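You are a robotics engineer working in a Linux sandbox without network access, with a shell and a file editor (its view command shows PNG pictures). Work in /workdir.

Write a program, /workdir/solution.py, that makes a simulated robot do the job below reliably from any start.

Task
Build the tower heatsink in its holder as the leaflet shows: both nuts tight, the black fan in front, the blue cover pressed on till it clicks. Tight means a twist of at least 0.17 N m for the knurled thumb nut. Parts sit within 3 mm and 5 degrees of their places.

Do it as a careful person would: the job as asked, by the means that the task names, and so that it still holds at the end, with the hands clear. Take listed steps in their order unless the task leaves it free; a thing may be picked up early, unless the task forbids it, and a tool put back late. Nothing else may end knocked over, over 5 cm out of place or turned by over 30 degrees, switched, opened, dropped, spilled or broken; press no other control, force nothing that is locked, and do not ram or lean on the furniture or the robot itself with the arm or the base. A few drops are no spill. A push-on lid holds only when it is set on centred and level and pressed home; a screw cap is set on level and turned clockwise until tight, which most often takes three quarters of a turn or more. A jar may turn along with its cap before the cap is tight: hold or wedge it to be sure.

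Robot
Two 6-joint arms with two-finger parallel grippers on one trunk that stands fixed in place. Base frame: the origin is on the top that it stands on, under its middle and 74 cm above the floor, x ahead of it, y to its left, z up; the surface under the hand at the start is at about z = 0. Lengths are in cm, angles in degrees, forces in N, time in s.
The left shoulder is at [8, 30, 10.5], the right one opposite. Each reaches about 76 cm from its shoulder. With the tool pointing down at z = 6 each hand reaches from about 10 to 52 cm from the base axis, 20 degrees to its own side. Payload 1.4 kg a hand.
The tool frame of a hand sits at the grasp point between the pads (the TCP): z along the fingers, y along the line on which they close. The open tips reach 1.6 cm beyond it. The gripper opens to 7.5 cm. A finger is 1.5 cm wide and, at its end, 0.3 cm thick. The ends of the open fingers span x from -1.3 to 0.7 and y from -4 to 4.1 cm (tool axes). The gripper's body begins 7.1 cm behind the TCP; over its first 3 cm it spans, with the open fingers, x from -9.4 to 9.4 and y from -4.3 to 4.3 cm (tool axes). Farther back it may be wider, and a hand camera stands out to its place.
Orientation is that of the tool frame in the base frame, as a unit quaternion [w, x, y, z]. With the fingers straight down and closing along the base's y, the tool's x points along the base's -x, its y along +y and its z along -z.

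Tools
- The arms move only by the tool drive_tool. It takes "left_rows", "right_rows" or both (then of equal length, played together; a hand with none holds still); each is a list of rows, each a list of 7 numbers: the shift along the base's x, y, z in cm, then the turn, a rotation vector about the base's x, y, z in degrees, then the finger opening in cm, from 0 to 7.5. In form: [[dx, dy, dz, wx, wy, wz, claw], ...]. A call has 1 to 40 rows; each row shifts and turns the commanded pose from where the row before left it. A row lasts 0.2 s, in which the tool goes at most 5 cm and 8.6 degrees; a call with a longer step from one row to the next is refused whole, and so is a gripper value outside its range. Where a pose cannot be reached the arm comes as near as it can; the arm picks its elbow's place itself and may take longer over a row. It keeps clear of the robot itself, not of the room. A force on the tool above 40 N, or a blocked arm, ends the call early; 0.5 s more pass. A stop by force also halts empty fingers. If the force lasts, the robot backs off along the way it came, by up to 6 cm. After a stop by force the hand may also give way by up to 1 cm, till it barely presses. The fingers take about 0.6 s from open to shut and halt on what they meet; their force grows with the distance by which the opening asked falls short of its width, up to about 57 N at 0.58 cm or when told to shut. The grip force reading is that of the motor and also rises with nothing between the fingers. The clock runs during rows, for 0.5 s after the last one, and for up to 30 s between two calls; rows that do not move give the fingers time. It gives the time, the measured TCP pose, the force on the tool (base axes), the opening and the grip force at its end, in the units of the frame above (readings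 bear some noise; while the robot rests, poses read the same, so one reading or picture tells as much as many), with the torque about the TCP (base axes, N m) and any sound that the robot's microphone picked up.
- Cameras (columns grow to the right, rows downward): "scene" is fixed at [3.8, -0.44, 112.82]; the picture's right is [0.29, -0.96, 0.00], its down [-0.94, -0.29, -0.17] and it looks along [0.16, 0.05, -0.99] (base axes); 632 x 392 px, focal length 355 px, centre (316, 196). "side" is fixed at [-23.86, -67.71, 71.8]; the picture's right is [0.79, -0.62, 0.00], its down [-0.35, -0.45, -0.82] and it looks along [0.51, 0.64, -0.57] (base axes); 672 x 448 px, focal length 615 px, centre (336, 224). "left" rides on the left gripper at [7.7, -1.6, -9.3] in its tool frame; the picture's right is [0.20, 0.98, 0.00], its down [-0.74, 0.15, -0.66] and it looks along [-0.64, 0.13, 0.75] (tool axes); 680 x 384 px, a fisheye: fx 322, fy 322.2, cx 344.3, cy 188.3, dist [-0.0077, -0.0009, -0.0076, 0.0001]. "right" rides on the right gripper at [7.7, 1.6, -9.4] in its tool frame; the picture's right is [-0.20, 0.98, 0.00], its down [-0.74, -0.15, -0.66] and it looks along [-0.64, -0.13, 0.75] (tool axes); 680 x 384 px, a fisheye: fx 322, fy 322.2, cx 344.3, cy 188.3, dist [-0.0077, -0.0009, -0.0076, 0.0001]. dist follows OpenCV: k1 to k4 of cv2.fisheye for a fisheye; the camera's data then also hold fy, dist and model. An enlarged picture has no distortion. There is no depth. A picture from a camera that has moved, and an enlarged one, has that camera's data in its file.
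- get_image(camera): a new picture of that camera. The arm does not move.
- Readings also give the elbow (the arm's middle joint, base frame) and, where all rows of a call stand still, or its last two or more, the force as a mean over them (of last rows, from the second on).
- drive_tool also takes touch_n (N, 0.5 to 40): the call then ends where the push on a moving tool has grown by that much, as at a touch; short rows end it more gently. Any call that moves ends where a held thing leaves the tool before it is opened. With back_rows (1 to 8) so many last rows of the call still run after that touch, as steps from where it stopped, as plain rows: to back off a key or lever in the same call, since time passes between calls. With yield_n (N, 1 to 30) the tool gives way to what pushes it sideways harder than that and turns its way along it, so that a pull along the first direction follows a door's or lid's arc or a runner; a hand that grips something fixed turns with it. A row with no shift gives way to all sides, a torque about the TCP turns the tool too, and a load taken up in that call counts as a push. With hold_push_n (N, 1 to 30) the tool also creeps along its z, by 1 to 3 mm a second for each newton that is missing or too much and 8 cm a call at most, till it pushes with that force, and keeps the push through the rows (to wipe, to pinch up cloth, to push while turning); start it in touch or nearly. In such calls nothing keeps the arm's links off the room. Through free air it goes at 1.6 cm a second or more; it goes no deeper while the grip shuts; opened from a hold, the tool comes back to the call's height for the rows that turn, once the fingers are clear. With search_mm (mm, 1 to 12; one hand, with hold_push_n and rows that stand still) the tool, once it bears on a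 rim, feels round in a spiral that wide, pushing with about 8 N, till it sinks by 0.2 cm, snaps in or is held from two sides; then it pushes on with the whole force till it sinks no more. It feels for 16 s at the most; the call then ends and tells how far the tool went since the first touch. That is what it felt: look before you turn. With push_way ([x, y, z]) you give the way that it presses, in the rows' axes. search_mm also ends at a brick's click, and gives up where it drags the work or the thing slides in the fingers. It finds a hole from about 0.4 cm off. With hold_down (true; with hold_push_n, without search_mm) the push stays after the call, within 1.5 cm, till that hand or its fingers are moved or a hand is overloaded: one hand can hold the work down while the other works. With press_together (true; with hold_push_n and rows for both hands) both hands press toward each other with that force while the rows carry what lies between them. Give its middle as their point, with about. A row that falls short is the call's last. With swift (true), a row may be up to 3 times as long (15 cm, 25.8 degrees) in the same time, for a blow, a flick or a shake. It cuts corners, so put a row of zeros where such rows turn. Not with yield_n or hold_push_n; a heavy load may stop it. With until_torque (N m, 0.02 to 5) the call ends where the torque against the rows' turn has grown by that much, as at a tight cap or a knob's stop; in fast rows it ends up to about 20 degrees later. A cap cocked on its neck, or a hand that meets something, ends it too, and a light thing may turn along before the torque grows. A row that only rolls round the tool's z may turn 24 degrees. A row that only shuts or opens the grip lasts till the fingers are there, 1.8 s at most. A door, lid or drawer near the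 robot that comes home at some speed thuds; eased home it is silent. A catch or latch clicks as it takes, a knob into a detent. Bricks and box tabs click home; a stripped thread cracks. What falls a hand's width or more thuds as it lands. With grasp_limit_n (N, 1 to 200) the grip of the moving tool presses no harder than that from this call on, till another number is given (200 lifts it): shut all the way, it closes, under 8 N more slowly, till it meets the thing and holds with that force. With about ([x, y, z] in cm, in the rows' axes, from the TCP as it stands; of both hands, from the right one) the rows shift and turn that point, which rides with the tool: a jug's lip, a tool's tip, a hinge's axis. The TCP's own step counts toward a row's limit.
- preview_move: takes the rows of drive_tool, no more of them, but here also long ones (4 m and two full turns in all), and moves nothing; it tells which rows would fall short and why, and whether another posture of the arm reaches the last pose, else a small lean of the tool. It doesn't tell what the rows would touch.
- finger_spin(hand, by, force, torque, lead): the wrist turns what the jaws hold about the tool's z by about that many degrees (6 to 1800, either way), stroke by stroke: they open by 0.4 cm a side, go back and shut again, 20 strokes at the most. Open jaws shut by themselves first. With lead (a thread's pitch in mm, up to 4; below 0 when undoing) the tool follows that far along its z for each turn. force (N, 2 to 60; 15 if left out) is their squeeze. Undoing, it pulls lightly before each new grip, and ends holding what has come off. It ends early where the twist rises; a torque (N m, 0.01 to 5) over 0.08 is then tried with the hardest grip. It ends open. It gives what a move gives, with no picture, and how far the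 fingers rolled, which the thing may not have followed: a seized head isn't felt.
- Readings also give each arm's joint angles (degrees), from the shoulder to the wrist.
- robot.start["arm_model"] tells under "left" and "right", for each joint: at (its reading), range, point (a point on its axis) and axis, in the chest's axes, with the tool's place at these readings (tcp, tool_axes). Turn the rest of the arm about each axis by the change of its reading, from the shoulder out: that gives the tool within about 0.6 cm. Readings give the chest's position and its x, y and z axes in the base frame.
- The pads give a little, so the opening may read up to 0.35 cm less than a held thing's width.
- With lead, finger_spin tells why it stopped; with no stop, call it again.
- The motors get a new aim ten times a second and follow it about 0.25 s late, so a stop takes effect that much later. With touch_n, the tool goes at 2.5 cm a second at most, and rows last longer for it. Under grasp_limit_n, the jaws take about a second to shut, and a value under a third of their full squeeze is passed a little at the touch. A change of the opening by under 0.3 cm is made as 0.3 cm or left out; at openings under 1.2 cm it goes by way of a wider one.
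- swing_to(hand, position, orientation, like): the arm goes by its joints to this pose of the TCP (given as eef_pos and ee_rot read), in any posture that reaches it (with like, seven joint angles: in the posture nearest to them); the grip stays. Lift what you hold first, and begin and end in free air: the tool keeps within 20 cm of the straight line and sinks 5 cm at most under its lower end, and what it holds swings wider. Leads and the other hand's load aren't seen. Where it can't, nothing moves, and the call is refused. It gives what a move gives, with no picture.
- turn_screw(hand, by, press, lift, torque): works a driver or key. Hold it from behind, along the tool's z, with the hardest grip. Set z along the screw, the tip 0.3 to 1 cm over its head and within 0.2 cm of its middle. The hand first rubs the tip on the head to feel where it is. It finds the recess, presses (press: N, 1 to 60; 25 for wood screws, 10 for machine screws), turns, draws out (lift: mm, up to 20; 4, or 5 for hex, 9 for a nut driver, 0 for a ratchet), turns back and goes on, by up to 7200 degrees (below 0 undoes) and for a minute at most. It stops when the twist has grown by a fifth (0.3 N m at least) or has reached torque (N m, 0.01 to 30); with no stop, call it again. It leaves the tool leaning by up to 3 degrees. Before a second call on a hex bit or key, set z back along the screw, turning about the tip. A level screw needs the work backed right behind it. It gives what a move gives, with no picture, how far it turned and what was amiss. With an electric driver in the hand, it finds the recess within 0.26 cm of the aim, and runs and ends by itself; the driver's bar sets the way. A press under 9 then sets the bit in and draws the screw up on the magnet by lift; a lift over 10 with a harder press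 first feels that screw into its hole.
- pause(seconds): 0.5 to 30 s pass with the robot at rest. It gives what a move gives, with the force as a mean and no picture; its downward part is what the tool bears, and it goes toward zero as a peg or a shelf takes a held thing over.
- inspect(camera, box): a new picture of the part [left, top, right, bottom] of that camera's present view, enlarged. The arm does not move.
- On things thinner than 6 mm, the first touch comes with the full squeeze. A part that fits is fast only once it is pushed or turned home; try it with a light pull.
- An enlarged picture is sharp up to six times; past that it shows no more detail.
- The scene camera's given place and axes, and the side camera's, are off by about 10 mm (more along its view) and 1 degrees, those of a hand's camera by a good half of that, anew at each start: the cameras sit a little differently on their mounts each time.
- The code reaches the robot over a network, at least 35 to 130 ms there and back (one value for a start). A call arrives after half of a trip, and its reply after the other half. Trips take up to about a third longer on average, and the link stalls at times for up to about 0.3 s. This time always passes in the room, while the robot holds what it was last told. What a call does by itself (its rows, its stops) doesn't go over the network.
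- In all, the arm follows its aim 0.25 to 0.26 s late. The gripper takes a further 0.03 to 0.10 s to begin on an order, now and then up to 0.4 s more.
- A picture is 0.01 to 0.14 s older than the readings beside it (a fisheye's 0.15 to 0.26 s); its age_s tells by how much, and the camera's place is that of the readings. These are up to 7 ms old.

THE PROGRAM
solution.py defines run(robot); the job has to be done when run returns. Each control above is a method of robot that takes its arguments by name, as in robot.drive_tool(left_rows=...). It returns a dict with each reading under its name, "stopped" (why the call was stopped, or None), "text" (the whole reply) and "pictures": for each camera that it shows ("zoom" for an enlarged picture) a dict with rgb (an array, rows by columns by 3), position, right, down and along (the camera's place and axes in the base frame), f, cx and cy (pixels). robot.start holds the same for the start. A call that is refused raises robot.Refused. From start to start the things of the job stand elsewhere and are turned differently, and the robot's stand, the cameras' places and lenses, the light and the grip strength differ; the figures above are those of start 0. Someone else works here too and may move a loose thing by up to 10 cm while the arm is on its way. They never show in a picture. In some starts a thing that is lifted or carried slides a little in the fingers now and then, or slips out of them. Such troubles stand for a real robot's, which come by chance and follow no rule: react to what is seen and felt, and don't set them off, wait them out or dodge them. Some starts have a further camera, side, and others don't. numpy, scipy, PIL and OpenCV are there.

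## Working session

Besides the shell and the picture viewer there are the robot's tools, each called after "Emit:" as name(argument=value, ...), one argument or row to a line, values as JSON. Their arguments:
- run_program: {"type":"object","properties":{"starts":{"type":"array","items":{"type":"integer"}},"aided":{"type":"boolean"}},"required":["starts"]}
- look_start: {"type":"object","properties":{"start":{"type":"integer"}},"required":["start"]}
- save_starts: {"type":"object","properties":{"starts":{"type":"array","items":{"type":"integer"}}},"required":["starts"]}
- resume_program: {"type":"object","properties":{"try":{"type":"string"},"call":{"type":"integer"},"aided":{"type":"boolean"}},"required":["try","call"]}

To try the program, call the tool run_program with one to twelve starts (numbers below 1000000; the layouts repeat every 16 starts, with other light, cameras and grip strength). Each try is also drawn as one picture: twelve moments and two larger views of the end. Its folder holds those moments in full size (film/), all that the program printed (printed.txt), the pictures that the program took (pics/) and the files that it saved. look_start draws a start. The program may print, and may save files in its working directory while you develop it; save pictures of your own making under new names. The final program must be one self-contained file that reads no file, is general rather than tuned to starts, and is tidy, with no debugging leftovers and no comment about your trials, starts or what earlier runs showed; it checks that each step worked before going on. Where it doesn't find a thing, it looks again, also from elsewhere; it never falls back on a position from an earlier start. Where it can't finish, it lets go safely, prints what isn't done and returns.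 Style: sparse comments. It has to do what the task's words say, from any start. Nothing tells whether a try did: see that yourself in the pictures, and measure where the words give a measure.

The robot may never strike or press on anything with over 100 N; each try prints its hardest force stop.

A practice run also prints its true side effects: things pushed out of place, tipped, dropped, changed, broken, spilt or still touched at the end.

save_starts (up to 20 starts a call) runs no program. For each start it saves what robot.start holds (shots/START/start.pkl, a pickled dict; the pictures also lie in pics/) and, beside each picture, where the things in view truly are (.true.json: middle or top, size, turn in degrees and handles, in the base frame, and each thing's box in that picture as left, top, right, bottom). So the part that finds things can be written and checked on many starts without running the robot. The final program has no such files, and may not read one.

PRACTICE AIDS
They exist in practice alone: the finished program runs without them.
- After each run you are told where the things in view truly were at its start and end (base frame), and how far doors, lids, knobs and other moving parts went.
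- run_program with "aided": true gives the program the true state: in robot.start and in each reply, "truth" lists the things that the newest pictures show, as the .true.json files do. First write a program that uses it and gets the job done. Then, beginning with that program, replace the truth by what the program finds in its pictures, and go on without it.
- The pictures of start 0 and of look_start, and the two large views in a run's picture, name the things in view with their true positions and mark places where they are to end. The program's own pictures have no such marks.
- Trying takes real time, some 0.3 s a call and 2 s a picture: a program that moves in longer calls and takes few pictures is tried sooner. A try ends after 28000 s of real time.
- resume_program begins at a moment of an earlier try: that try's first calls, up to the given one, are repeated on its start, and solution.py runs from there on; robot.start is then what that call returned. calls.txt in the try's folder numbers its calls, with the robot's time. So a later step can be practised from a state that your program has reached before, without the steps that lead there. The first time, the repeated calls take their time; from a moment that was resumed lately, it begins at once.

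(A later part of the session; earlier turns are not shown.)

```bash
cd /workdir; cat src/h_bench.py
```

```text
# ---------------------------------------------------------------- the bench and what stands on it

PARKED = np.r_[-90.0, FOLDED, 90, 0]
BENCH = (6, -70), (74, 58)
# Spans in x, from the holder, and in z.
BACK_WALL, SHELF = ((34.5, 60), (0, 90)), ((19, 60), (39, 90))
LOOSE = ("cover", "base", "nut", "pack", "bar", "black fan", "white fan")
SURE = 0.1
SEEN_FROM_AFAR, LEANING = spread((0.6, 0.6, 0, 0, 0, 2)), spread((0.5, 0.5, 0.7, 7, 7, 4))


def make_robot_stand(margin):
    s = Shape(2.0)
    s.rod((0, 0, 0), (0, 0, 3.3), 4.1 + 0.4 * margin)
    s.rod((0, 0, 3), (0, 0, 8), 3.8)
    s.rod((0, 0, 5), (-16, 0, 58), 2.6)
    for side in SIDES:
        s.box((2.3, 8.6 + 0.3 * margin), (side * (22.1 - 0.7 * margin), side * 40), (0, 1.2))
        s.rod((6, side * 30, 0), (6, side * 30, 13 + margin), 4.5 + margin)
    return s.done()


class Bench:
    """Knows where things are, and finds them again."""

    def __init__(self, robot):
        self.robot = robot
        self.top = Body(make_block((-60, 90), (-90, 90), (-9, -0.5)), np.eye(4))
        self.things, self.built, self.walls = [], [], [self.top]
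        self.stand = Body(make_robot_stand(3), np.eye(4))
        self.arms = self.left, self.right = [Arm(robot, side, self.obstacles, self.stand) for side in ("left", "right")]
        self.left.other, self.right.other = self.right, self.left
        self.scene_fix, self.table = np.eye(4), None

    def obstacles(self):
        return [*self.things, *self.built, *self.walls, self.stand]

    def screen_off(self, view, arms):
        """Marks what the robot itself hides in a view."""
        own = [(make_robot_stand(0), self.stand.T), *((arm.outline(), np.eye(4)) for arm in arms)]
        view.screens = view.screens + [(shape, inv(view.camera.T) @ T) for shape, T in own]
        return view

    def named(self, name):
        return [b for b in self.things if b.name == name]

    def add(self, name, body, doubt=SEEN_FROM_AFAR):
        body.name, body.kind, body.tried = name, getattr(body, "kind", KINDS[name]), []
        body.expect(body.T, doubt)
        self.things.append(body)
        return body

    def park(self, arm):
        """Tells whether the arm had to move."""
        out = norm(arm.q - PARKED) > 10
        if out:
            arm.swing(PARKED)
        return out

    def overview(self, low=BENCH[0], high=BENCH[1]):
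        wide = View(self.robot.get_image(camera="scene")["pictures"]["scene"])
        views = [wide]
        for x, y in tiles(low, high, 45):
            middle = carry(inv(self.scene_fix), (x, y, 0))
            half = np.minimum(wide.pixels(middle) * 26 * wide.size / wide.size[1], wide.size / 2)
            u = np.clip(wide.project(middle), half, wide.size - half)
            box = [int(v) for v in (*(u - half), *(u + half))]
            views.append(View(self.robot.inspect(camera="scene", box=box)["pictures"]["zoom"]))
        view = from_above(views, np.subtract(low, 6), np.add(high, 6))
        view.camera.expect(self.scene_fix @ view.told)
        return self.screen_off(view, self.arms)

    def stand_back(self):
        for arm in self.arms:
            arm.line(tool_at(arm.T[:3, 3] + [-1, 0, 8], yaw_of(arm.T @ tool_at((0, 0, 0))), 22), 2)
            folded = np.r_[arm.q[0], PARKED[1:]]
            if arm.follow(np.vstack([arm.between(arm.aim, folded, 3.8), arm.between(folded, PARKED, 3.8)])):
                raise Trouble(f"the {arm.side} arm can't get out of the view")

    def find_fixtures(self, view):
        """Tells whether the holder, the leaflet behind it and the rack are in sight; cartons may stand to the sides."""
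        self.table, self.things = table_hue(view), []
        for holder in search(view, [KINDS["holder"]], *BENCH, self.table):
            self.add("holder", holder, ON_TABLE)
            for name, low, high in (("leaflet", (8, -25), (35, 25)), ("carton", (-5, 35), (24, 64)),
                                    ("carton", (-5, -64), (24, -35))):
                for body in sweep(view, KINDS[name], holder.T[:2, 3] + low, holder.T[:2, 3] + high, self.table):
                    self.add(name, body, ON_TABLE)
        racks = search(view, [KINDS["rack"]], *BENCH, self.table, self.things, 3)
        for rack in racks:
            pipes = carry(rack.T, lattice((-RACK_PITCH, RACK_PITCH), (-1.5, 1.5), RACK_PLATE + 2 * PIPE_R, 3))
            rack.score += view.sample(paint(view, "copper", self.table), view.project(pipes)).mean()
        if racks:
            self.add("rack", max(racks, key=lambda b: b.score), ON_TABLE)
        return all(self.named(name) for name in ("holder", "leaflet", "rack"))

    def survey(self):
        view = next(filter(self.find_fixtures, (self.overview() for _ in range(3))), None)
        if not view:
            raise Lost("the holder, the leaflet or the rack isn't in sight")
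        for name in LOOSE:
            kind = KINDS[name]
            for body in search(view, [kind], *BENCH, self.table, self.things, kind.count):
                if body.score > kind.least + SURE:
                    self.add(name, body, ON_TABLE)
        note('survey', *['%s %.2f' % (b.name, b.score) for b in self.things])
        view.camera.expect(view.told, spread((0.3, 0.3, 2, 0.7, 0.7, 0.1)))
        fit([view], self.things, 0.5)
        self.scene_fix = view.camera.T @ inv(view.told)
        for body in self.things:
            body.expect(body.T, SEEN_FROM_AFAR)
        (self.holder,) = self.named("holder")
        self.holder.expect(self.holder.T)
        self.things.remove(self.holder)
        self.built.append(self.holder)
        for x, z in (BACK_WALL, SHELF):
            self.walls.append(Body(make_block(x, (-90, 90), z), flat(self.holder.T[0, 3], 0)))
        for rack in self.named("rack"):
            for x in (-RACK_PITCH, 0, RACK_PITCH):
                self.add("pipe", Body(SHAPES["pipe"], rack.T @ pose((x, 0, RACK_PLATE))))

    def viewpoints(self, arm, target, distance, yaws, pitches, lowest=15):
        """Tool poses from which the arm's camera looks at a point, with their postures and how free these are."""
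        bearing = np.degrees(np.arctan2(*(target - arm.chain.points[0])[1::-1]))
        T = np.array([tool_at(target, bearing + yaw, pitch) for yaw in yaws for pitch in pitches])
        T = T @ pose(-arm.mount[:3, 3] - distance * arm.mount[:3, 2])
        T[:, 2, 3] = np.maximum(T[:, 2, 3], lowest)
        q, room = arm.solve(T)
        free = np.minimum(arm.clearance(q), room / 2)
        return T[free > 2.5], q[free > 2.5]

    def calibrate(self, arm):
        """Teaches an arm its errors from views of the holder that differ as much as they can."""
        mounted, good, target = arm.fit_mount(), 0, carry(self.holder.T, (0, 0, 1))
        yaws, pitches = range(-60, 61, 15), range(-15, 40, 10)
        q = np.vstack([self.viewpoints(arm, target, far, yaws, pitches)[1] for far in (22, 30)])
        apart = np.full(len(q), np.inf)
        for k in range(min(len(q), 10)):
            goal = q[apart.argmax() if k else norm(q - q.mean(0)).argmin()]
            apart = np.minimum(apart, norm(q - goal))
            arm.swing(goal)
            mounted = mounted or arm.fit_mount()
            good += mounted and self.fix(arm, arm.look()) > 0.3
            if good == 5:
                return
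        if good < 3:
            raise Trouble(f"the {arm.side} camera doesn't make out the holder")

    def fix(self, arm, views):
        """Places a hand's camera by the holder and what is built in it; returns the agreement."""
        camera = views[0].camera
        A = lever(self.holder.T[:3, 3] - camera.T[:3, 3])[:3]
        blur = np.sqrt(np.trace(A @ camera.doubt @ A.T))
        if blur > 0.45:
            found = hunt(views[0], KINDS["holder"], self.holder.T, 2 * blur + 1, self.table)
            if not found:
                snap('nofix', views, self.built)
                return 0.0
            camera.T = self.holder.T @ inv(found[0].T) @ camera.T
            fit(views, self.built, 1.0, self.things)
        fit(views, self.built, 0.3, self.things)
        share = agreement(views, self.holder, self.built + self.things)
        note('fix', arm.side, blur, share, gap(camera.T, camera.prior))
        snap('fix', views, self.built)
        if share > 0.3:
            arm.learn(camera)
            self.stand.T = pose([*self.right.errors[9:11], 0])
        return share

    def find(self, name):
        """Looks for one more thing of a kind: from above, then all over the bench with the hands' cameras."""
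        kind, known = KINDS[name], self.things + self.built
        beneath = [b for b in known if b.name not in ("leaflet", "carton")
                   and not any({KINDS[b.name].colour, kind.colour} <= colours for colours in ALIKE)]

        def views():
            yield self.overview(), *BENCH
            if any([self.park(arm) for arm in self.arms]):
                yield self.overview(), *BENCH
            for arm, rows in ((self.right, (-35, -15)), (self.left, (25, 5))):
                for point in [np.array([x, y, 0]) for y in rows for x in (52, 33, 14)]:
                    q = self.viewpoints(arm, point, 30, range(-45, 46, 15), range(-20, 41, 10))[1]
                    if len(q):
                        self.park(arm.other)
                        arm.swing(q[norm(q - q.mean(0)).argmin()])
                        yield self.screen_off(arm.look()[0], [arm.other]), point[:2] - 16, point[:2] + 16

        doubted = []
        for view, low, high in views():
            passed = len(doubted)
            for _ in range(3):
                found = search(view, RESTS[name], low, high, self.table, known + doubted[passed:], 1, beneath)
                note('find', name, *[(b.score, b.T[:2, 3]) for b in found])
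                if not found:
                    break
                self.examine(self.add(name, found[0]))
                if found[0].score > kind.least + SURE:
                    return found[0]
                doubted.append(self.things.pop())
        if not any(b.score > kind.least - SURE for b in doubted):
            raise Lost(f"the {name} is nowhere to be seen")
        return self.add(name, max(doubted, key=lambda b: b.score))

    def find_again(self, body):
        self.things.remove(body)
        found = self.find(body.name)
        self.things[self.things.index(found)] = body
        vars(body).update(vars(found))

    def around(self, body, reach=22):
        return [b for b in self.things + self.built if b is not body and norm(b.T[:3, 3] - body.T[:3, 3]) < reach]

    def examine(self, body):
        """Looks closely, from two sides, at how a part lies that may have fallen over or may lean on something."""
        middle, others, views, found = body.middle(), self.around(body), [], []
        for far in (22, 30, 38):
            arm, T, q = max(((a, *self.viewpoints(a, middle, far, range(-90, 91, 15), range(-30, far + 9, 10)))
                             for a in self.arms), key=lambda v: len(v[1]))
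            if len(q) > 1:
                break
        else:
            return
        eyes = (T @ arm.mount)[:, :3, 3]
        first = eyes[:, 2].argmax()
        self.park(arm.other)
        for k in (first, abs(norm(eyes - eyes[first]) - 16).argmin()):
            arm.swing(q[k])
            views += arm.look()
        views[0].camera.doubt = None
        floor = carry(body.T, body.shape.corners)[:, 2].min()
        radius = 1.5 + 0.2 * norm(body.shape.high - body.shape.low)
        for kind in RESTS[body.name]:
            T = flat(*middle[:2], floor if floor < 1 else 0) @ kind.rest
            for best in hunt(views[0], kind, T, radius, self.table, None, others)[:2]:
                for yaw in range(0, kind.period, 90) or (0,):
                    guess = copy.copy(best)
                    guess.expect(swivelled(best.T, best.middle(), yaw * Z), kind.doubt)
                    found += [self.try_out(views, guess, others)]
        for guess in sorted(found, key=lambda b: -b.score)[:3]:
            guess = copy.copy(guess)
            A = lever(guess.T[:3, 3] - guess.middle())
            guess.expect(guess.T, A @ LEANING @ A.T)
            found += [self.try_out(views, guess, others, widely=True)]
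        best = max(found, key=lambda b: b.score, default=None)
        note('examine', body.name, *['%d:%.2f' % (RESTS[body.name].index(b.kind), b.score) for b in sorted(found, key=lambda b: -b.score)[:8]])
        body.score = best.score if best else 0
        if body.score > 0.35:
            body.kind = best.kind
            body.expect(best.T, SEEN_FROM_AFAR)
        snap('examine', views, [body], others)

    def try_out(self, views, guess, others, widely=False):
        for view in views:
            view.camera.T = view.camera.prior
        if widely:
            fit_widely(views, guess, guess, others, 0.5)
        else:
            fit(views, [guess], 0.5, others)
        guess.score = rating(views, guess, self.table, others) - 0.04 * widely
        return guess

    def study(self, arm, body):
        """Measures a loose thing from where the hand stands; tells whether it is there."""
        views, kind, others = arm.look(), body.kind, self.around(body)
        turns = len(kind.yaws) > 1
        found = hunt(views[0], kind, body.T, 1.6, self.table, (-8, 0, 8) if turns else None, others)[:1]
        score = found[0].score if found else 0
        if kind.count and score < 0.7:
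            found = [b for b in hunt(views[0], kind, body.T, 11, self.table, None, others)
                     if b.score > max(score + 0.05, 0.5) and not any(overlap(b, c) for c in others)] or found
        note('study', body.name, score, *[x for b in found for x in (b.score, gap(b.T, body.T))])
        coloured = found and found[0].score > 0.42
        if coloured and norm(gap(found[0].T, body.T) * [1, 1, 1, 0, 0, 0.2]) > 2:
            body.expect(found[0].T, kind.doubt)
        elif not turns:
            body.expect(body.T, kind.doubt / 25)
        if coloured:
            body.T = found[0].T
        fit(views, [body], 0.3, others)
        # In glare the colour may be missing, but then the lines have to agree all the better.
        if not coloured and agreement(views, body, others) < 0.6:
            body.T = body.prior
            snap('lost', views, [body], others)
            return False
        snap('study', views, [body], others)
        arm.learn(views[0].camera)
        seen = arm.T @ arm.mount @ inv(views[0].camera.T) @ body.T
        body.expect(nudge(body.prior, gap(seen, body.prior) * [1, 1, 0, 0, 0, 1]), SEEN_FROM_AFAR)
        return True
```

```bash
cd /workdir; cat src/i_hands.py
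```

```text
# ---------------------------------------------------------------- taking and setting down

FIRM, SLID = (0.12, 0.07, 0.12, 0.6, 0.8, 0.7), (0.3, 0.12, 0.3, 2, 5, 2)
# How far a part may move in its place.
PLAY = {"base": (0.04, 0.04, 0.01, 0.1, 0.1, 0.6), "pipe": (0.03, 0.03, 0.02, 0.5, 0.8, 0.4),
        "bar": (0.06, 0.06, 0.02, 0.3, 0.2, 0.8), "nut": (0.06, 0.06, 0.05, 1, 1, 1),
        "pack": (0.08, 0.08, 0.04, 0.3, 0.3, 0.7), "black fan": (0.1, 0.1, 0.05, 0.5, 0.5, 1),
        "white fan": (0.1, 0.1, 0.05, 0.5, 0.5, 1), "cover": (0.1, 0.1, 0.1, 1, 1, 1)}


class Grasp:
    """Where the finger tips go in a part's frame, how wide the part is there, and how the fingers come to it."""

    def __init__(self, tips, yaw, pitch, width, opening, come, merit=1.0):
        T = tool_at((0, 0, 0), yaw, pitch)
        corners = carry(T, [(FINGER[0, k], 0, TIP) for k in (1, 2)])
        self.T = pose(tips - np.r_[corners[:, :2].mean(0), corners[:, 2].min()]) @ T
        self.before = pose(come) @ self.T
        self.width, self.opening, self.merit = width, opening, merit
        self.yaw, self.pitch = yaw, pitch  # dev
        self.span, self.shut, self.sort = (0, 0), self, (yaw, pitch // 20)

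    def moved(self, T):
        other = copy.copy(self)
        other.T, other.before = T @ self.T, T @ self.before
        return other

    def askew(self, angle):
        """This grasp with the hand turned against the part, which comes into line as the fingers shut."""
        other = self.moved(swivelled(np.eye(4), self.T[:3, 3], angle * Z))
        other.opening, other.merit = min(self.opening + 0.05 * abs(angle), OPEN), self.merit * (0.7 - 0.01 * abs(angle))
        return other


def leaning(tips, yaw, pitches, width, opening, come, merit=1.0):
    """Grasps that differ in pitch; the first is the best."""
    return [Grasp(tips, yaw, pitch, width, opening, come, merit - 0.005 * abs(pitch - pitches[0])) for pitch in pitches]


def any_lean(tips, yaw, width, opening, height, merit=1.0):
    return leaning(tips, yaw, (20, *range(-20, 20, 5), *range(25, 51, 5)), width, opening, height * Z, merit)


def shifted(tips, way, *details):
    """Grasps at the middle of two faces, and less good ones to both sides of it."""
    return [g for k in (0, -1, 1) for g in any_lean(np.add(tips, k * way), *details, 1 - 0.3 * abs(k))]


CARRYING = {
    "base": shifted((0, 0, 0.2), 1.5 * X, 0, 3.58, 5.4, 2.5) + any_lean((0, 0, 0.5), 90, 5.2, 5.9, 3.4, 0.8),
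    "bar": shifted((0, 0, 0.2), 3 * X, 0, 2.8, 4.6, 2.6) + any_lean((0, 0, 0.95), 90, 4.4, 6, 2, 0.7),
    "nut": any_lean((0, 0, 0.35), 0, 2 * NUT_R, 3.8, 2.2),
    "pack": shifted((0, 0, 0.3), 2 * Y, 90, 5.2, 7, 2.7),
    "cover": shifted((0, 0, 0.2), 1.8 * Y, 90, 4.8, 6.6, 2.3),
}
CARRYING["black fan"] = CARRYING["white fan"] = [
    g for yaw in (90, -90) for g in shifted((-0.6, 0, 5.6), 1.8 * Y, yaw, 2.51, 4.4, 3.5)]
ASKEW = {name: [g.askew(side * angle) for g in grasps for side in SIDES for angle in (10, 20, 30, 40)
                if g.width / np.cos(np.radians(angle)) + 3 * np.tan(np.radians(angle)) < 7.2]
         for name, grasps in CARRYING.items() if name != "nut"}


def when_lying(turn, tips, yaw, width, opening, pitches=range(-40, 51, 5)):
    """Grasps from above for a part that lies turned; the tips' place is given in the part's frame."""
    grasps = [Grasp((0, 0, 0), yaw + back, pitch, width, opening, Z).moved(pose(tips, np.negative(turn)))
              for back in (0, 180) for pitch in pitches]
    for grasp in grasps:
        grasp.before, grasp.shut = grasp.T @ pose(-2.5 * Z), grasp
    return grasps


def from_below(grasp, slant):
    """A grasp for a fan on its rails: one finger slides under its edge at a slant, the other one comes down on it."""
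    under = grasp.T[:3, 3] + TIP * grasp.T[:3, 2] + grasp.opening / 2 * X
    other = grasp.moved(pose((1.3 - under[0]) * X) @ swivelled(np.eye(4), under, slant * np.cross(grasp.T[:3, 2], X)))
    other.before, other.merit = pose(-3 * grasp.T[:3, 2]) @ other.T, 1.2 - 0.01 * slant
    return other


FAN_ENDS = [g for turn, z in (((0, 0, 0), 6.7), (ON_HEAD, 1.3))
            for g in when_lying(turn, (-0.55, 0, z), 90, 2.51, 4.4, range(-30, 31, 15))]
RIGHTING = {
    "base": when_lying(ON_SIDE, (0.75, 0.3, 0.55), 0, 1.1, 2.6, (-15, 0, 15)),
    "pipe": when_lying(ON_BACK, (PIPE_R, 0, 4), 0, 2 * (LEG_Y + PIPE_R), OPEN)
    + [g for side in SIDES for g in when_lying(ON_BACK, (PIPE_R, side * LEG_Y, 5), 0, 2 * PIPE_R, 2.6)],
    "bar": when_lying(ON_SIDE, (0, -0.2, 0.9), 0, 1.8, 3.4) + when_lying(ON_HEAD, (3.3, 0, 1.2), 0, 2.8, 4.6),
    "nut": when_lying(ON_SIDE, (0, -0.3, 0.62), 0, NUT_H, 2.8, (0,))
    + when_lying(ON_HEAD, (0, 0, 1.05), 0, 2 * NUT_R, 3.8),
    "pack": when_lying(ON_SIDE, (0, 2.2, 1), 90, 5.2, 7) + when_lying(ON_BACK, (-1, 0, 1), 90, PACK_H, 3.6),
    "cover": when_lying(ON_SIDE, (0, 1.8, 0.7), 90, 4.8, 6.6) + when_lying(ON_BACK, (-0.8, 0, 0.7), 90, 1.4, 3)
    + when_lying(ON_HEAD, (0, 2.4, 1.15), 90, 4.8, 6.6),
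}
RIGHTING["black fan"] = RIGHTING["white fan"] = [
    *(g for side in SIDES for g in when_lying(ON_FRONT, (0.9, side * 4.19, 5.5), 0, 0.58, 2)),
    *FAN_ENDS, *(from_below(g, slant) for g in FAN_ENDS for slant in (20, 30))]
LIFT = {name: 5 if name == "pipe" else 3.5 for name in PLAY}


def turns_of(body):
    period = KINDS[body.name].period
    return [flat(0, 0, 0, yaw) for yaw in np.arange(0, 360, 18 if period == 1 else period or 360)]


def headroom(T, opening):
    """How high the lowest point of a hand is at each of these poses."""
    balls = hand_balls(round(opening, 1), 0)
    return (carry(T, balls[:, :3])[..., 2] - balls[:, 3]).min(-1)


def releases(body, rest, grasp):
    """Poses in which a part can be let go so that it comes to this rest, each with its pose after that."""
    found = []
    for T in rest.rest @ turns_of(body):
        lean, corners = unit((T @ grasp.T)[:3, 2] * [1, 1, 0]), carry(T, body.shape.corners)
        balance = np.degrees(np.arctan2((corners @ lean).max(), corners[:, 2].max() / 2))
        for angle in np.arange(0, np.clip(balance - 20, 1, 41), 5):
            tilted = pose(turn=angle * np.cross(Z, lean)) @ T
            part, hand = carry(tilted, body.shape.corners)[:, 2].min(), headroom(tilted @ grasp.T, grasp.opening) + 0.05
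            if hand - 0.01 * angle > part - 0.03 * angle:
                found.append((angle, raised(tilted, -min(part, hand - 0.01 * angle)), T))
    found.sort(key=lambda f: f[0])
    second = [f for f in found[1:] if f[0] == found[0][0] + 10 * (found[0][0] > 0)]
    return [f[1:] for f in found[:1] + second[:1]]


class Hands(Bench):
    def from_stand(self, arm, q, opening):
        P, radii = arm.balls(q, opening)
        return self.stand.gaps(P[:, :-2], radii[:-2]).min(1)

    def allowed(self, arm, grasp, place):
        q = arm.solve([place @ grasp.T, place @ grasp.before])[0]
        return all(arm.allows(posture, grasp.opening) for posture in q[self.from_stand(arm, q, grasp.opening) < 1.3])

    def freedom(self, arm, body, places, grasps):
        """For each place of a body and each grasp: above 0 where the arm can come to it and lift it."""
        T, before = (np.reshape([[place @ getattr(g, key) for g in grasps] for place in places], (-1, 4, 4))
                     for key in ("T", "before"))
        q, free = np.zeros((len(T), 6)), np.zeros(len(T))
        openings = np.tile([g.opening for g in grasps], len(places))
        for opening in set(openings):
            ok = openings == opening
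            free[ok] = headroom(T[ok], opening) > -0.1
            for poses in (T, before, raised(T, LIFT[body.name])):
                ok &= free > 0
                if ok.any():
                    q[ok], room = arm.solve(poses[ok], None if poses is T else q[ok])
                    free[ok] = np.minimum(free[ok], (room - ROOM) / 12)
                ok &= free > 0
                if ok.any():
                    clear = arm.clearance(q[ok], opening, [body, self.top, self.stand], other=False) - 0.25
                    near, wrist = self.from_stand(arm, q[ok], opening), arm.model(q[ok])[2][:, 3:, 2].min(1)
                    near = np.maximum(near - 0.25, 0.05 * (near + 2.4))
                    free[ok] = np.min([free[ok], clear, near, (wrist - 7) / 3], 0)
        return np.maximum(free.reshape(len(places), -1), 0) * [g.merit for g in grasps]

    def options(self, arm, body, grasps):
        """Ways to take a body where it stands, as (freedom, arm, grasp, pose of the body); the best first."""
        places = [body.T @ turn for turn in turns_of(body)]
        free = self.freedom(arm, body, places, grasps) * [0.6 ** body.tried.count((arm, g.sort)) for g in grasps]
        return sorted(((free[i, k], arm, grasps[k], places[i]) for i, k in np.argwhere(free)), key=lambda o: -o[0])

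    def spots(self, body, rest, away):
        """Free places on the table that lie at least so far away from the holder, the handier ones first."""
        P = lattice((14, 44), (-42, 30), 0.3, 23)
        P = P[(norm(P - self.holder.T[:3, 3]) > away) & (norm((P - body.middle())[:, :2]) > 2.5)]
        size = norm(carry(rest, body.shape.frame)[:, :2]).max()
        room = np.min([b.shape.distance(carry(inv(b.T), P), 12) for b in self.obstacles()
                       if b not in (body, self.top)], 0) - size
        order = np.argsort(norm(P - (24, -2, 0)) - 4 * np.minimum(room, 4))
        return P[order][room[order] > 1.2] * [1, 1, 0]

    def best_spot(self, body, carrier, grasp, release, rest, arm, grasps, away):
        """Where a carrier can best leave a body for the arm to take it, with the merit of that place."""
        best, turns = (0, None), turns_of(body)[::3 if body.name == "nut" else 1]
        spots = self.spots(body, rest, away)[:96]
        for k in range(0, len(spots), 8):
            places = np.array([flat(*p, yaw) for p in spots[k:k + 8] for yaw in range(0, 360, 30)])
            free = self.freedom(carrier, body, places @ release, [grasp])[:, 0] / grasp.merit
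            places, free = places[free > 0], free[free > 0]
            if len(places):
                then = np.max([self.freedom(arm, body, places @ rest @ turn, grasps).max(1) for turn in turns], 0)
                merit = np.minimum(then, free + 0.2) + free / (20 + k / 8)
                best = max(best, (merit.max(), places[merit.argmax()]), key=lambda b: b[0])
            if best[0] > 0.6:
                break
        return best

    def relay(self, body, arm, grasps, away=0):
        """Moves a body to where the arm can take it with one of the grasps, or at least to a handier place or rest."""
        rests, upright = RESTS[body.name], body.kind is KINDS[body.name]
        choice = CARRYING.get(body.name, grasps) if upright else RIGHTING[body.name]
        ways = [o for a in self.arms for o in self.options(a, body, choice)]
        if upright and max([o[0] for o in ways], default=0) < 0.3:
            ways += [o for a in self.arms for o in self.options(a, body, ASKEW.get(body.name, choice))]
        ways.sort(key=lambda o: -o[0])
        for k, rest in enumerate(rests[:1 if upright else rests.index(body.kind) + 1]):
            onward = [g for g in RIGHTING[body.name] if any(releases(body, r, g.shut) for r in rests[:k])]
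            tried, plans = set(), []
            for free, carrier, grasp, place in ways:
                if len(tried) >= 5 or (carrier, grasp.sort) in tried or not self.allowed(carrier, grasp, place):
                    continue
                for release, T in releases(body, rest, grasp.shut):
                    tried.add((carrier, grasp.sort))
                    taker = (carrier, onward) if onward else (arm, grasps)
                    merit, spot = self.best_spot(body, carrier, grasp.shut, release, T, *taker, away)
                    plans += [(merit * free, carrier, grasp, place, spot @ release, spot @ T)] if merit else []
                if plans and max(p[0] for p in plans) > 0.4 * free:
                    break
            if plans:
                merit, carrier, grasp, place, release, T = max(plans, key=lambda p: p[0])
                note('relay', body.name, carrier.side, merit, k, release[:3, 3], turn_of(release), grasp is grasp.shut, grasp.yaw, grasp.pitch)
                if self.pick(carrier, body, grasp, place):
                    body.kind, body.home = rest, (release, T)
                    self.set_down(carrier, release, T)
                    if not upright:
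                        self.examine(body)
                return
        raise Trouble(f"no hand can take the {body.name}")

    def set_down(self, arm, release, T):
        """Lets the held body go at one pose, from which it comes to rest at the other."""
        level = np.allclose(release, T, atol=0.01)
        arm.go(raised(release, 2.5) @ inv(arm.grip), 0.3)
        self.lower(arm, release, beyond=1.0 * level, within=0.8)
        body = self.let_go(arm)
        self.add(body.name, body).expect(nudge(T, gap(body.T, release) * [1, 1, 0, 0, 0, 1]), SEEN_FROM_AFAR)
        if level:
            self.study(arm, body)

    def fetch(self, body, arm, grasps):
        for _ in range(12):
            ways = self.options(arm, body, grasps) if body.kind is KINDS[body.name] or body.name == "pipe" else []
            way = next((way for way in ways if self.allowed(*way[1:])), None)
            if not way or len(body.tried) % 4 >= 2 and body.name != "pipe":
                self.relay(body, arm, grasps)
            elif self.pick(arm, body, *way[2:]):
                return
        raise Lost(f"the {body.name} can't be taken")

    def back_off(self, arm, T):
        """A pose behind T from which the camera has a wider view of what the hand would hold at T."""
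        back = -(T @ arm.mount)[:3, 2]
        poses = np.array([pose(a * back + b * Z) @ T for a, b in ((7, 3), (5, 4), (3, 5), (2, 3), (0, 3), (0, 0))])
        q, room = arm.solve(poses)
        return poses[np.minimum(np.minimum(arm.clearance(q), room - ROOM), 2).argmax()]

    def pick(self, arm, body, grasp, place):
        """Tells whether the body hangs in the fingers."""
        body.expect(place, body.doubt)
        body.tried.append((arm, grasp.sort))
        self.park(arm.other)
        arm.go(self.back_off(arm, place @ grasp.before), 1)
        arm.jaws(grasp.opening)
        for step in range(4):
            place = body.T
            if step:
                arm.go(place @ grasp.before, 0.2)
            if not self.study(arm, body):
                if step:
                    arm.go(self.back_off(arm, place @ grasp.before), 1)
                if not (step and self.study(arm, body)):
                    self.find_again(body)
                return False
            if self.freedom(arm, body, [body.T], [grasp]).max() == 0:
                return False
            if step and norm(gap(body.T, place)[:3]) < 0.5:
                break
        if not self.take(arm, body, grasp):
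            return False
        self.things.remove(body)
        body.home = body.T, body.T
        arm.line(raised(body.T @ grasp.T, LIFT[body.name]), 0.8)
        self.check_grip(arm, arm.look())
        if body.kind is RESTS[body.name][0] and grasp is grasp.shut and norm(gap(arm.grip, inv(grasp.T))[:3]) > 0.6:
            self.set_down(arm, *body.home)
        return arm.held is body

    def take(self, arm, body, grasp):
        T = body.T @ grasp.T
        arm.settle(body.T @ grasp.before, 0.15)
        arm.line(T, 0.5, touch_n=12)
        arm.settle(T, 0.2, 2)
        note('grasp miss', gap(T, arm.T))
        arm.jaws(0)
        note('width', arm.opening, grasp.width)
        if not max(grasp.width - 0.6, 0.2) < arm.opening < grasp.width + (0.25 if grasp is grasp.shut else 1.6):
            arm.jaws(grasp.opening)
            arm.line(body.T @ grasp.before)
            return False
        arm.held, arm.grasp, arm.grip = body, grasp.shut, inv(grasp.shut.T) @ grasp.T @ inv(arm.T) @ body.T
        arm.grip[1, 3] = inv(grasp.shut.T)[1, 3]
        arm.first_grip = arm.grip
        return True

    def check_grip(self, arm, views):
        """Measures how the held body sits in the fingers."""
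        body, camera, others = arm.held, views[0].camera, self.around(arm.held)
        tool = camera.T @ inv(arm.mount)
        doubt, camera.doubt = camera.doubt, None
        body.expect(tool @ arm.first_grip, spread(FIRM, tool) * (4 if body.name == "pipe" else 1))
        fit(views, [body], 0.2, others)
        firm, arm.grip = agreement(views, body, others), inv(tool) @ body.T
        body.expect(raised(tool @ arm.first_grip, -0.3), spread(SLID, tool) + spread((0, 0, 0.7, 0, 0, 0)))
        slid = fit_widely(views, body, body, others)
        note('grip', body.name, firm, gap(arm.grip, arm.first_grip), slid, gap(inv(tool) @ body.T, arm.first_grip))
        if slid > max(firm + 0.08, 0.3):
            note('SLID')
            arm.grip = arm.first_grip = inv(tool) @ body.T
        camera.doubt, body.T = doubt, tool @ arm.grip
        snap('grip', views, [body], others)
        for view in views:
            view.screens = [*view.screens[:1], (body.shape, inv(camera.T) @ body.T)]

    def sight(self, arm, focus):
        views = arm.look()
        arm.zoom(views, focus)
        self.check_grip(arm, views)
        self.fix(arm, views)

    def bring_watcher(self, arm, target):
        found = [self.viewpoints(arm.other, target, far, range(-45, 46, 15), range(0, 61, 10)) for far in (21, 25)]
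        T, q = (np.concatenate(part) for part in zip(*found))
        if not len(q):
            raise Trouble(f"the {arm.other.side} camera finds no place to watch from")
        aim = (T @ arm.other.mount)[:, :3, 2]
        best = norm(aim - unit([0.6, -1, -0.35])).argmin()
        note('watchers', len(q), aim[best])
        arm.other.jaws(OPEN)
        arm.other.swing(q[best])

    def watch(self, arm, focus):
        """Measures with the other hand's camera where the held body is."""
        views, body = arm.other.look(), arm.held
        arm.other.zoom(views, focus)
        camera = views[0].camera
        for view in views:
            view.screens = [*view.screens, (make_fingers(round(arm.opening, 1)), inv(camera.T) @ arm.T)]
        body.expect(arm.load, spread((0.25, 0.25, 0.25, 1, 1, 1)))
        self.things.append(body)
        self.fix(arm.other, views)
        self.things.remove(body)
        doubt, camera.doubt = camera.doubt, None
        fit_widely(views[1:], body, body, self.built)
        camera.doubt = doubt
        fit(views, [*self.built, body], 0.1, self.things)
        note('watch', agreement(views, body, self.built), gap(body.T, body.prior), np.sqrt(np.diag(body.rest)))
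        snap('watch', views, [*self.built, body])
        arm.grip = inv(arm.T) @ body.T

    def align(self, arm, goal, height, focus, within=0.1):
        """Brings the held body over its goal, by sight; goal gives a pose by the newest measures."""
        for _ in range(3):
            arm.settle(raised(goal(), height) @ inv(arm.grip), within, 3)
            self.sight(arm, focus)
            miss = gap(raised(goal(), height), arm.load)
            note('align', miss, truly(self, arm.held))
            if max(norm(miss[:2]), norm(miss[3:]) / 8) < within + 0.15:
                break

    def feed(self, arm, goal, mouth, focus):
        """Feels the held body past the rim that it meets at the height mouth over its goal."""
        for _ in range(4):
            self.align(arm, goal, mouth + 0.5, focus)
            T, shift = goal(), np.array([0, 0, mouth - 0.5])
            arm.alight(raised(T, mouth + 0.2), 0.08)
            for k in range(9):
                arm.line(pose(shift) @ T @ inv(arm.grip), 0.15)
                miss = gap(arm.load, T)
                note('feed', shift, miss - [0, 0, mouth, 0, 0, 0], arm.force)
                if miss[2] < mouth - 0.22:
                    return
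                shift[:2] = np.clip(shift[:2] + 0.07 * spiral(k) - miss[:2], -0.6, 0.6)
            arm.line(raised(T, mouth + 0.5) @ inv(arm.grip), 0.3)
        raise Trouble(f"the {arm.held.name} doesn't go in")

    def lower(self, arm, T, force=8, beyond=0.4, within=0.3):
        """Lowers the held body till it bears on its place."""
        aim = T
        for k in range(9):
            arm.line(raised(aim, -beyond) @ inv(arm.grip), 0.3, touch_n=force + k)
            miss = gap(arm.load, T)
            note('lower', miss, arm.force)
            if miss[2] < within + 0.2 * max(k - 4, 0):
                return
            aim = pose((*spiral(k) * 0.11, 0)) @ T
            arm.line(raised(aim, miss[2] + 0.3) @ inv(arm.grip), 0.3)
            self.check_grip(arm, arm.look())
            arm.settle(raised(aim, gap(arm.load, T)[2]) @ inv(arm.grip), 0.07, 2)
        raise Trouble(f"the {arm.held.name} sticks on its way down")

    def let_go(self, arm):
        body, grasp = arm.held, arm.grasp
        body.expect(arm.load)
        arm.held = None
        arm.jaws(grasp.opening)
        arm.line(body.T @ grasp.before @ inv(grasp.T) @ inv(body.T) @ arm.T, 0.8)
        return body

    def seated(self, arm, body, T):
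        """Looks whether a part that was let go in the holder is in its place; else it is left as it was seen."""
        views = arm.look()
        body.expect(T, spread((0.2, 0.2, 0.3, 2, 2, 2)))
        arm.zoom(views, body.corners())
        fit(views, [*self.built, body], 0.3, self.things)
        near, close = agreement(views, body, self.built), body.T
        views[0].camera.doubt = None
        body.expect(raised(T, 0.4), spread((0.35, 0.35, 0.7, 5, 5, 4)))
        body.score = fit_widely(views, body, body, self.built)
        if body.score < near + 0.06:
            body.score, body.T = near, close
        miss = gap(body.T, T)
        note('seated', body.name, near, body.score, miss, truly(self, body))
        snap('seated', views, [*self.built, body])
        least = 0.45 if body.name == "pipe" else 0.33
        return body.score > least and norm(miss[:2]) < 0.36 and abs(miss[2]) < 0.27 and norm(miss[3:]) < 5
```

```bash
cd /workdir; cat src/j_steps.py
```

```text
# ---------------------------------------------------------------- the steps of the leaflet

BAR_Z, NUT_Z, THREAD_START, STUD_TOP, PIPE_TOP, LEAD = 2.2, 3.0, 3.45, PLATE + STUD_H, PLATE + 0.5 + PIPE_H, 0.08
PACKS_TOP, COVER_H, SNUG, TIGHT = COMB_TOP + 4 * PACK_H, 1.4, 0.14, 0.27
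PIPE_PLACES, HOVER = (PITCH, 0, -PITCH), PIPE_TOP + 1.1
BUILDING = {
    "base": leaning((0, 0, 0.5), -90, (25, 20), 5.2, 5.9, 3.4 * Z),
    "pipe": leaning((0.6, 0, 5), 0, (45, 40, 50), 2 * (LEG_Y + PIPE_R), OPEN, -3 * X)
    + [Grasp((PIPE_R - 0.54 * np.cos(np.radians(pitch)), 0, 6), 0, pitch, 2 * (LEG_Y + PIPE_R), OPEN, -3 * X, 0.3)
       for pitch in (50, 55, 60)],
    "bar": leaning((3.9, 0, 0.2), 0, (0,), 2.8, 4.6, 2.6 * Z),
    "pack": leaning((0, -0.8, 0.9), 90, (25, 30, 35), 5.2, 7, 2.2 * Z),
    "black fan": leaning((-0.6, 0.7, 6.5), 90, (45, 40, 50, 55), 2.51, 4.4, 3.5 * Z),
    "white fan": leaning((-0.6, -0.7, 6.5), -90, (50, 40, 45, 55), 2.51, 4.4, 3.5 * Z),
    "cover": leaning((0, 0.4, 0.35), 90, (30, 35, 25), 4.8, 6.6, 2.2 * Z),
}


class Job(Hands):
    def place(self, x, z, yaw=0.0):
        return self.holder.T @ flat(x, 0, z, yaw)

    def region(self, x, y, z):
        return carry(self.holder.T, lattice(x, y, z, 2))

    def over(self, name, x, z, yaw=0.0):
        """A place that is reckoned from where a built part was last seen."""
        T = [b for b in self.built[1:] if b.name == name][-1].T
        return flat(*T[:2, 3], 0, yaw_of(T)) @ flat(x, 0, z, yaw)

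    def on_pipes(self, z):
        """The middle of the pipes' tips, at a height."""
        tips = np.array([carry(b.T, (0, 0, PIPE_H)) - x * self.holder.T[:3, 0]
                         for b, x in zip([b for b in self.built[1:] if b.name == "pipe"], PIPE_PLACES)])
        return flat(*(tips.min(0) + tips.max(0))[:2] / 2, z, yaw_of(self.holder.T))

    def next_one(self, name):
        if not self.named(name):
            return self.find(name)
        if name == "pipe":
            return min(self.named(name), key=lambda b: b.T[0, 3])
        return min(self.named(name), key=lambda b: norm(b.T[:2, 3] - self.holder.T[:2, 3]))

    def make_room(self, arm, tools):
        """Moves fans away that stand where the hand has to work."""
        balls = arm.balls(arm.solve(tools)[0], 5.0)
        for fan in self.named("black fan") + self.named("white fan"):
            for _ in range(3):
                if fan.gaps(*balls).min() < 0.8:
                    self.relay(fan, self.right, BUILDING[fan.name], away=22)

    def install(self, name, arm, insert, seat, height, grasps=None):
        """Fetches a part and has insert bring it down to its seat from that height, as often as it takes."""
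        grasps, body, reason = grasps or BUILDING[name], self.next_one(name), "it doesn't sit in its place"
        rooms = [arm.solve([raised(seat, z) @ g.T for z in (0, height)])[1].min() for g in grasps]
        grasps = [g for g, room in zip(grasps, rooms) if room >= min(max(rooms), 7) or name == "nut"]
        for _ in range(8):
            try:
                for hand in self.arms:
                    if hand.held and (hand is not arm or hand.grasp not in grasps):
                        self.set_down(hand, *hand.held.home)
                if body in self.things:
                    if seat[2, 3] < COMB_TOP:
                        self.make_room(arm, [seat @ flat(0, 0, z, yaw) @ g.T for g in grasps for z in (0, height)
                                             for yaw in np.linspace(*g.span, 6)])
                    self.fetch(body, arm, grasps)
                    keep(self, 'held%d' % len(self.built))
                if arm.held:
                    insert(arm, seat)
                    self.let_go(arm)
                if self.confirm(arm, body, seat):
                    body.expect(seat, spread(PLAY[name]))
                    self.built.append(body)
                    return
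            except Trouble as trouble:
                note('TROUBLE', trouble)
                reason = trouble
                if isinstance(trouble, Dropped):
                    self.after_slip(seat)
        raise Lost(reason)

    def after_slip(self, seat):
        (arm,) = [a for a in self.arms if a.held]
        body = self.let_go(arm)
        note('slipped at', body.T[:3, 3])
        if not self.in_line(body.T, seat, 1.5):
            self.add(body.name, body)
            if body.name == "pipe" and self.in_line(body.T, body.home[1]):
                body.expect(body.home[1], SEEN_FROM_AFAR)
            else:
                self.find_again(body)

    def confirm(self, arm, body, seat):
        """Tells whether a part that was let go is in its seat; if not, it is taken or looked for again."""
        if "fan" in body.name and self.seated(arm.other, body, seat):
            return True
        turn = flat(0, 0, 0, np.mean(arm.grasp.span))
        for again in (False, True):
            if again:
                arm.go(self.back_off(arm, seat @ turn @ arm.grasp.before), 1)
            if self.seated(arm, body, seat):
                return True
        unseen = body.score < 0.35
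        if unseen:
            body.expect(seat)
        if body.name == "nut":
            body.expect(flat(*body.T[:3, 3], yaw_of(seat)) @ turn)
        arm.go(body.T @ arm.grasp.before)
        if not self.take(arm, body, arm.grasp):
            self.find_again(self.add(body.name, body))
        elif unseen and body.name != "nut":
            self.lower(arm, seat)
            self.let_go(arm)
            return True
        return False

    @staticmethod
    def in_line(A, B, within=2):
        return norm(A[:2, 3] - B[:2, 3]) < within

    def hover(self, arm, T):
        if self.in_line(arm.load, T) and arm.load[2, 3] < T[2, 3] + 1:
            arm.line(T @ inv(arm.grip), 0.4)
        else:
            arm.go(T @ inv(arm.grip), 0.3)

    def put(self, arm, goal, mouth, focus):
        self.hover(arm, raised(goal(), mouth + 1.1))
        self.feed(arm, goal, mouth, focus)

    def set_base(self, arm, T):
        focus = self.region((-6, 6), (-3, 3), (1, 4))
        self.hover(arm, raised(T, 5.2))
        self.align(arm, lambda: T, 5.2, focus, 0.2)
        self.feed(arm, lambda: T, 0.42, focus)
        self.lower(arm, T)

    def set_pipe(self, arm, T):
        self.put(arm, lambda: T, COMB_TOP - PLATE - 0.8, self.region((-2, 2), (-4, 4), (2, 9)))
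        self.lower(arm, T)

    def set_bar(self, arm, T):
        if not self.in_line(arm.load, T) or arm.load[2, 3] > PIPE_TOP:
            # The wrist can't hold the bar level above the pipes, so its front end leads.
            for lean in range(17, 30, 3):
                top = T @ pose((3.9, 0, 12.6 + 0.16 * lean), (0, -lean, 0)) @ pose((-3.9, 0, 0))
                if arm.solve(top @ inv(arm.grip))[1][0] > 6:
                    break
            self.hover(arm, top)
            self.align(arm, lambda: top, 0, self.region((-5.5, 5.5), (-3, 3), (12, 15)), 0.2)
        arm.line(raised(T, 4) @ inv(arm.grip), touch_n=12)
        self.feed(arm, lambda: self.over("base", 0, BAR_Z), STUD_TOP - BAR_Z, self.region((-5.5, 5.5), (-2, 2), (2, 5)))
        self.lower(arm, T)

    def stroke_span(self, arm, stud, grasp):
        """The longest span of yaws through which the hand can turn a nut on a stud."""
        yaws, free = np.arange(-60, 190, 2.0), True
        for z in (0, 1.8):
            q, room = arm.solve([stud @ flat(0, 0, z, yaw) @ grasp.T for yaw in yaws])
            spare = [b for b in self.built + self.things if b.name in ("base", "bar", "black fan", "white fan")]
            free &= (room > 1.5) & (arm.clearance(q, 3.0, spare, other=False) > 0.25)
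        runs = np.flatnonzero(np.diff(np.r_[0, free, 0])).reshape(-1, 2) - [0, 1]
        return max(yaws[runs], key=np.ptp, default=np.zeros(2))

    def install_nut(self, x, pitches):
        grasps, stud = leaning((0, 0, 0.38), 0, pitches, 2 * NUT_R, 3.4, 2.2 * Z), self.place(x, NUT_Z)
        for grasp in grasps:
            grasp.span = self.stroke_span(self.right, stud, grasp)
        note('spans', *[g.span for g in grasps])
        widest = max(np.ptp(g.span) for g in grasps)
        if widest < 16:
            raise Lost("the hand has no room to turn the nut")
        self.install("nut", self.right, self.set_nut, stud, 1.2, [g for g in grasps if np.ptp(g.span) > 0.8 * widest])

    def set_nut(self, arm, T):
        x, (low, high) = (inv(self.holder.T) @ T)[0, 3], arm.grasp.span
        turned, slides, rows, idle = 0, 0, int((high - low) / 7.5) + 1, [0.05]

        def start():
            return self.over("bar", x, THREAD_START, high - 4)

        def stroke(yaws):
            z = max(THREAD_START - LEAD * turned / 360, NUT_Z)
            return arm.solve([self.over("bar", x, z, yaw) @ inv(arm.grip) for yaw in yaws], arm.q)[0]

        def yaw_now():
            return wrap(yaw_of(inv(self.holder.T) @ arm.load) - high) + high

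        def new_grip():
            back = stroke(np.linspace(yaw_now(), high, rows + 1)[1:])
            arm.follow(np.vstack([arm.aim, back]), [3.0] * (rows + 1))
            arm.aim = arm.aim + 0.25 * (arm.q - arm.aim)
            return back[[-1, -1]], [3.0, 0.0]

        if not self.in_line(arm.load, T, 0.6) or arm.load[2, 3] > THREAD_START + 0.15:
            self.put(arm, start, STUD_TOP - THREAD_START, self.region((x - 1.5, x + 1.5), (-1.5, 1.5), (3, 5.5)))
            arm.line(raised(start(), -0.1) @ inv(arm.grip), 0.15)
        snug = arm.follow(stroke(np.linspace(yaw_now(), low, 2 * rows + 1)[1:]), until_torque=SNUG)
        arm.grip = arm.first_grip = inv(arm.grasp.T)
        while turned < 3600:
            q, claws = new_grip()
            if snug:
                arm.follow(q, claws)
                peak = 0
                for yaw in np.arange(high - 3, low - 1, -3):
                    arm.follow(stroke([yaw]))
                    peak = max(peak, arm.torque[2] - np.median(idle))
                    note('tighten', turned, yaw, yaw_now(), arm.torque, np.median(idle), arm.opening, truly(self, arm.held)[:40])
                    if peak > TIGHT and turned > 1500:
                        return
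                # At the limit of their grip the fingers slide round the nut.
                snug, slides = peak > SNUG, slides + 1 if peak > 0.7 * TIGHT else 0
                if slides >= 3:
                    return
            else:
                q = np.vstack([q, stroke(np.linspace(high, low, rows + 1)[1:])])
                snug = arm.follow(q, claws + [0.0] * rows, until_torque=SNUG) or arm.torque[2] > np.median(idle) + SNUG
                idle += [] if snug else [arm.torque[2]]
                note('stroke', turned, yaw_now(), arm.torque, arm.force, arm.opening, truly(self, arm.held)[:40])
            turned += high - low
        self.let_go(arm)
        raise Lost("the nut doesn't get tight")

    def set_pack(self, arm, T):
        focus = self.region((-3, 3), (-4.2, 4.2), (11, 16.5))
        self.put(arm, lambda: self.on_pipes(T[2, 3]), PIPE_TOP - T[2, 3], focus)
        self.lower(arm, T)

    def set_fan(self, arm, T):
        side = np.sign((inv(self.holder.T) @ T)[0, 3])
        focus = self.region((side, side * 5.2), (-4.5, 4.5), (11, 21))

        def at(out, y, z, tilt=0.0):
            T = self.over("pack", 0, PACKS_TOP) @ pose((side * (FAN_X + out), y, z), (-tilt, 0, 0))
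            return T @ flat(0, 0, 0, 90 + 90 * side)

        def move(*where, pace=0.15):
            arm.line(at(*where) @ inv(arm.grip), pace)
            note('hook', gap(arm.load, at(0, 0, 0)), arm.force, arm.torque)
            return gap(arm.load, at(0, 0, 0))

        def hook():
            """One rail dips beside the packs and slides along them into its groove; then the other one follows."""
            move(0.25, 0.25, 1.1, 4, pace=0.4)
            self.watch(arm, focus)
            arm.alight(at(0.25, 0.25, 0.6, 4))
            move(0.25, 0.25, -0.08, 4)
            for out in np.arange(0.1, -0.55, -0.1):
                if move(out, -0.48, -0.15, 4)[1] < -0.24:
                    break
            return move(0.7 * out, -0.42, -0.7, 3)[2] < -0.48

        aside = np.zeros(3)
        if not (self.in_line(arm.load, T, 0.7) and arm.load[2, 3] < PACKS_TOP - 1):
            self.hover(arm, at(0, 0, 1.8))
            self.check_grip(arm, arm.look())
            self.bring_watcher(arm, self.place(side * 2, 15)[:3, 3])
            if not any(hook() for _ in range(4)):
                raise Trouble(f"the {arm.held.name} doesn't go into its grooves")
            aside = side * 0.12 * X + 0.6 * gap(arm.load, at(0, 0, 0))[1] * Y
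            arm.line(pose(aside) @ at(0, 0, -1.5) @ inv(arm.grip), 0.2)
        self.lower(arm, pose(aside) @ at(0, 0, -6.35), beyond=0, within=0.17)

    def set_cover(self, arm, T):
        focus, arm.snapped = self.region((-3, 3), (-4.2, 4.2), (11, 16)), False
        self.put(arm, lambda: self.on_pipes(PACKS_TOP), PIPE_TOP - PACKS_TOP, focus)
        arm.line(self.on_pipes(T[2, 3]) @ inv(arm.grip), 0.15)

    def press_cover(self):
        arm = self.right
        T = self.on_pipes(PACKS_TOP) @ Grasp((0, 0, COVER_H), 45, 18, 0, 0, Z).T
        arm.go(raised(T, 3), 0.5)
        arm.jaws(0)
        for _ in range(3):
            arm.settle(raised(T, 0.7))
            for depth in np.arange(-0.3, 4, 0.3):
                if arm.line(raised(T, -depth), 0.15) or arm.snapped:
                    break
                note('press', depth, gap(arm.T, T), arm.force)
            arm.line(raised(T, 3), 0.5)
            if arm.snapped:
                return
        raise Lost("the cover doesn't click")

    def prepare(self):
        self.stand_back()
        self.survey()
        note([(b.name, b.T[:2, 3], round(yaw_of(b.T))) for b in self.things + self.built])
        for arm in self.arms:
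            self.park(arm.other)
            self.calibrate(arm)
        for name in LOOSE:
            while len(self.named(name)) < KINDS[name].count:
                self.find(name)

    def steps(self):
        left, right, place = self.left, self.right, self.place
        yield "finding the parts", self.prepare
        yield "the base", lambda: self.install("base", left, self.set_base, place(0, PLATE), 5.2)
        for x in PIPE_PLACES:
            yield "the pipes", lambda x=x: self.install("pipe", left, self.set_pipe, place(x, PLATE + 0.5), 4.3)
        yield "the clamp bar", lambda: self.install("bar", right, self.set_bar, place(0, BAR_Z), 4)
        yield "the front nut", lambda: self.install_nut(-STUD_X, (-30, -25, -20))
        yield "the back nut", lambda: self.install_nut(STUD_X, (0, -3, -6, 3, 6))
        for z in np.arange(COMB_TOP, PACKS_TOP - 1, PACK_H):
            yield "the fin packs", lambda z=z: self.install("pack", right, self.set_pack, place(0, z), HOVER - z)
        yield "the white fan", lambda: self.install("white fan", right, self.set_fan, place(FAN_X, COMB_TOP, 180), 9.8)
        yield "the black fan", lambda: self.install("black fan", right, self.set_fan, place(-FAN_X, COMB_TOP), 9.8)
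        yield "the cover", lambda: self.install("cover", right, self.set_cover, place(0, PACKS_TOP + 0.15), 2)
        yield "pressing the cover on", self.press_cover

    def clear_away(self, arm):
        """Frees a hand and takes it away from the work."""
        if arm.held and not self.in_line(arm.load, self.holder.T, 6):
            self.set_down(arm, *arm.held.home)
        elif arm.held:
            arm.line(raised(arm.T, -arm.load[2, 3]), 0.3, touch_n=6)
            self.let_go(arm)
        self.park(arm)

    def build(self):
        steps = list(self.steps())
        for k, (_, step) in enumerate(steps):
            if k < getattr(self, 'first', 0): continue  # dev
            try:
                step()
            except (Lost, Trouble, self.robot.Refused) as reason:
                print(f"Stopped: {reason}. Not done:", ", ".join(dict.fromkeys(name for name, _ in steps[k:])))
                note('GAVE UP', reason)
                break
            self.first = k + 1  # dev
            keep(self, 'step%02d' % k)
        else:
            print("The heatsink is built.")
        for arm in self.arms[::-1]:
            try:
                self.clear_away(arm)
            except (Trouble, self.robot.Refused) as reason:
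                print(f"The {arm.side} hand isn't clear: {reason}")


def run(robot):
    SPY[0] = robot = Spy(robot)  # dev
    Job(robot).build()
```

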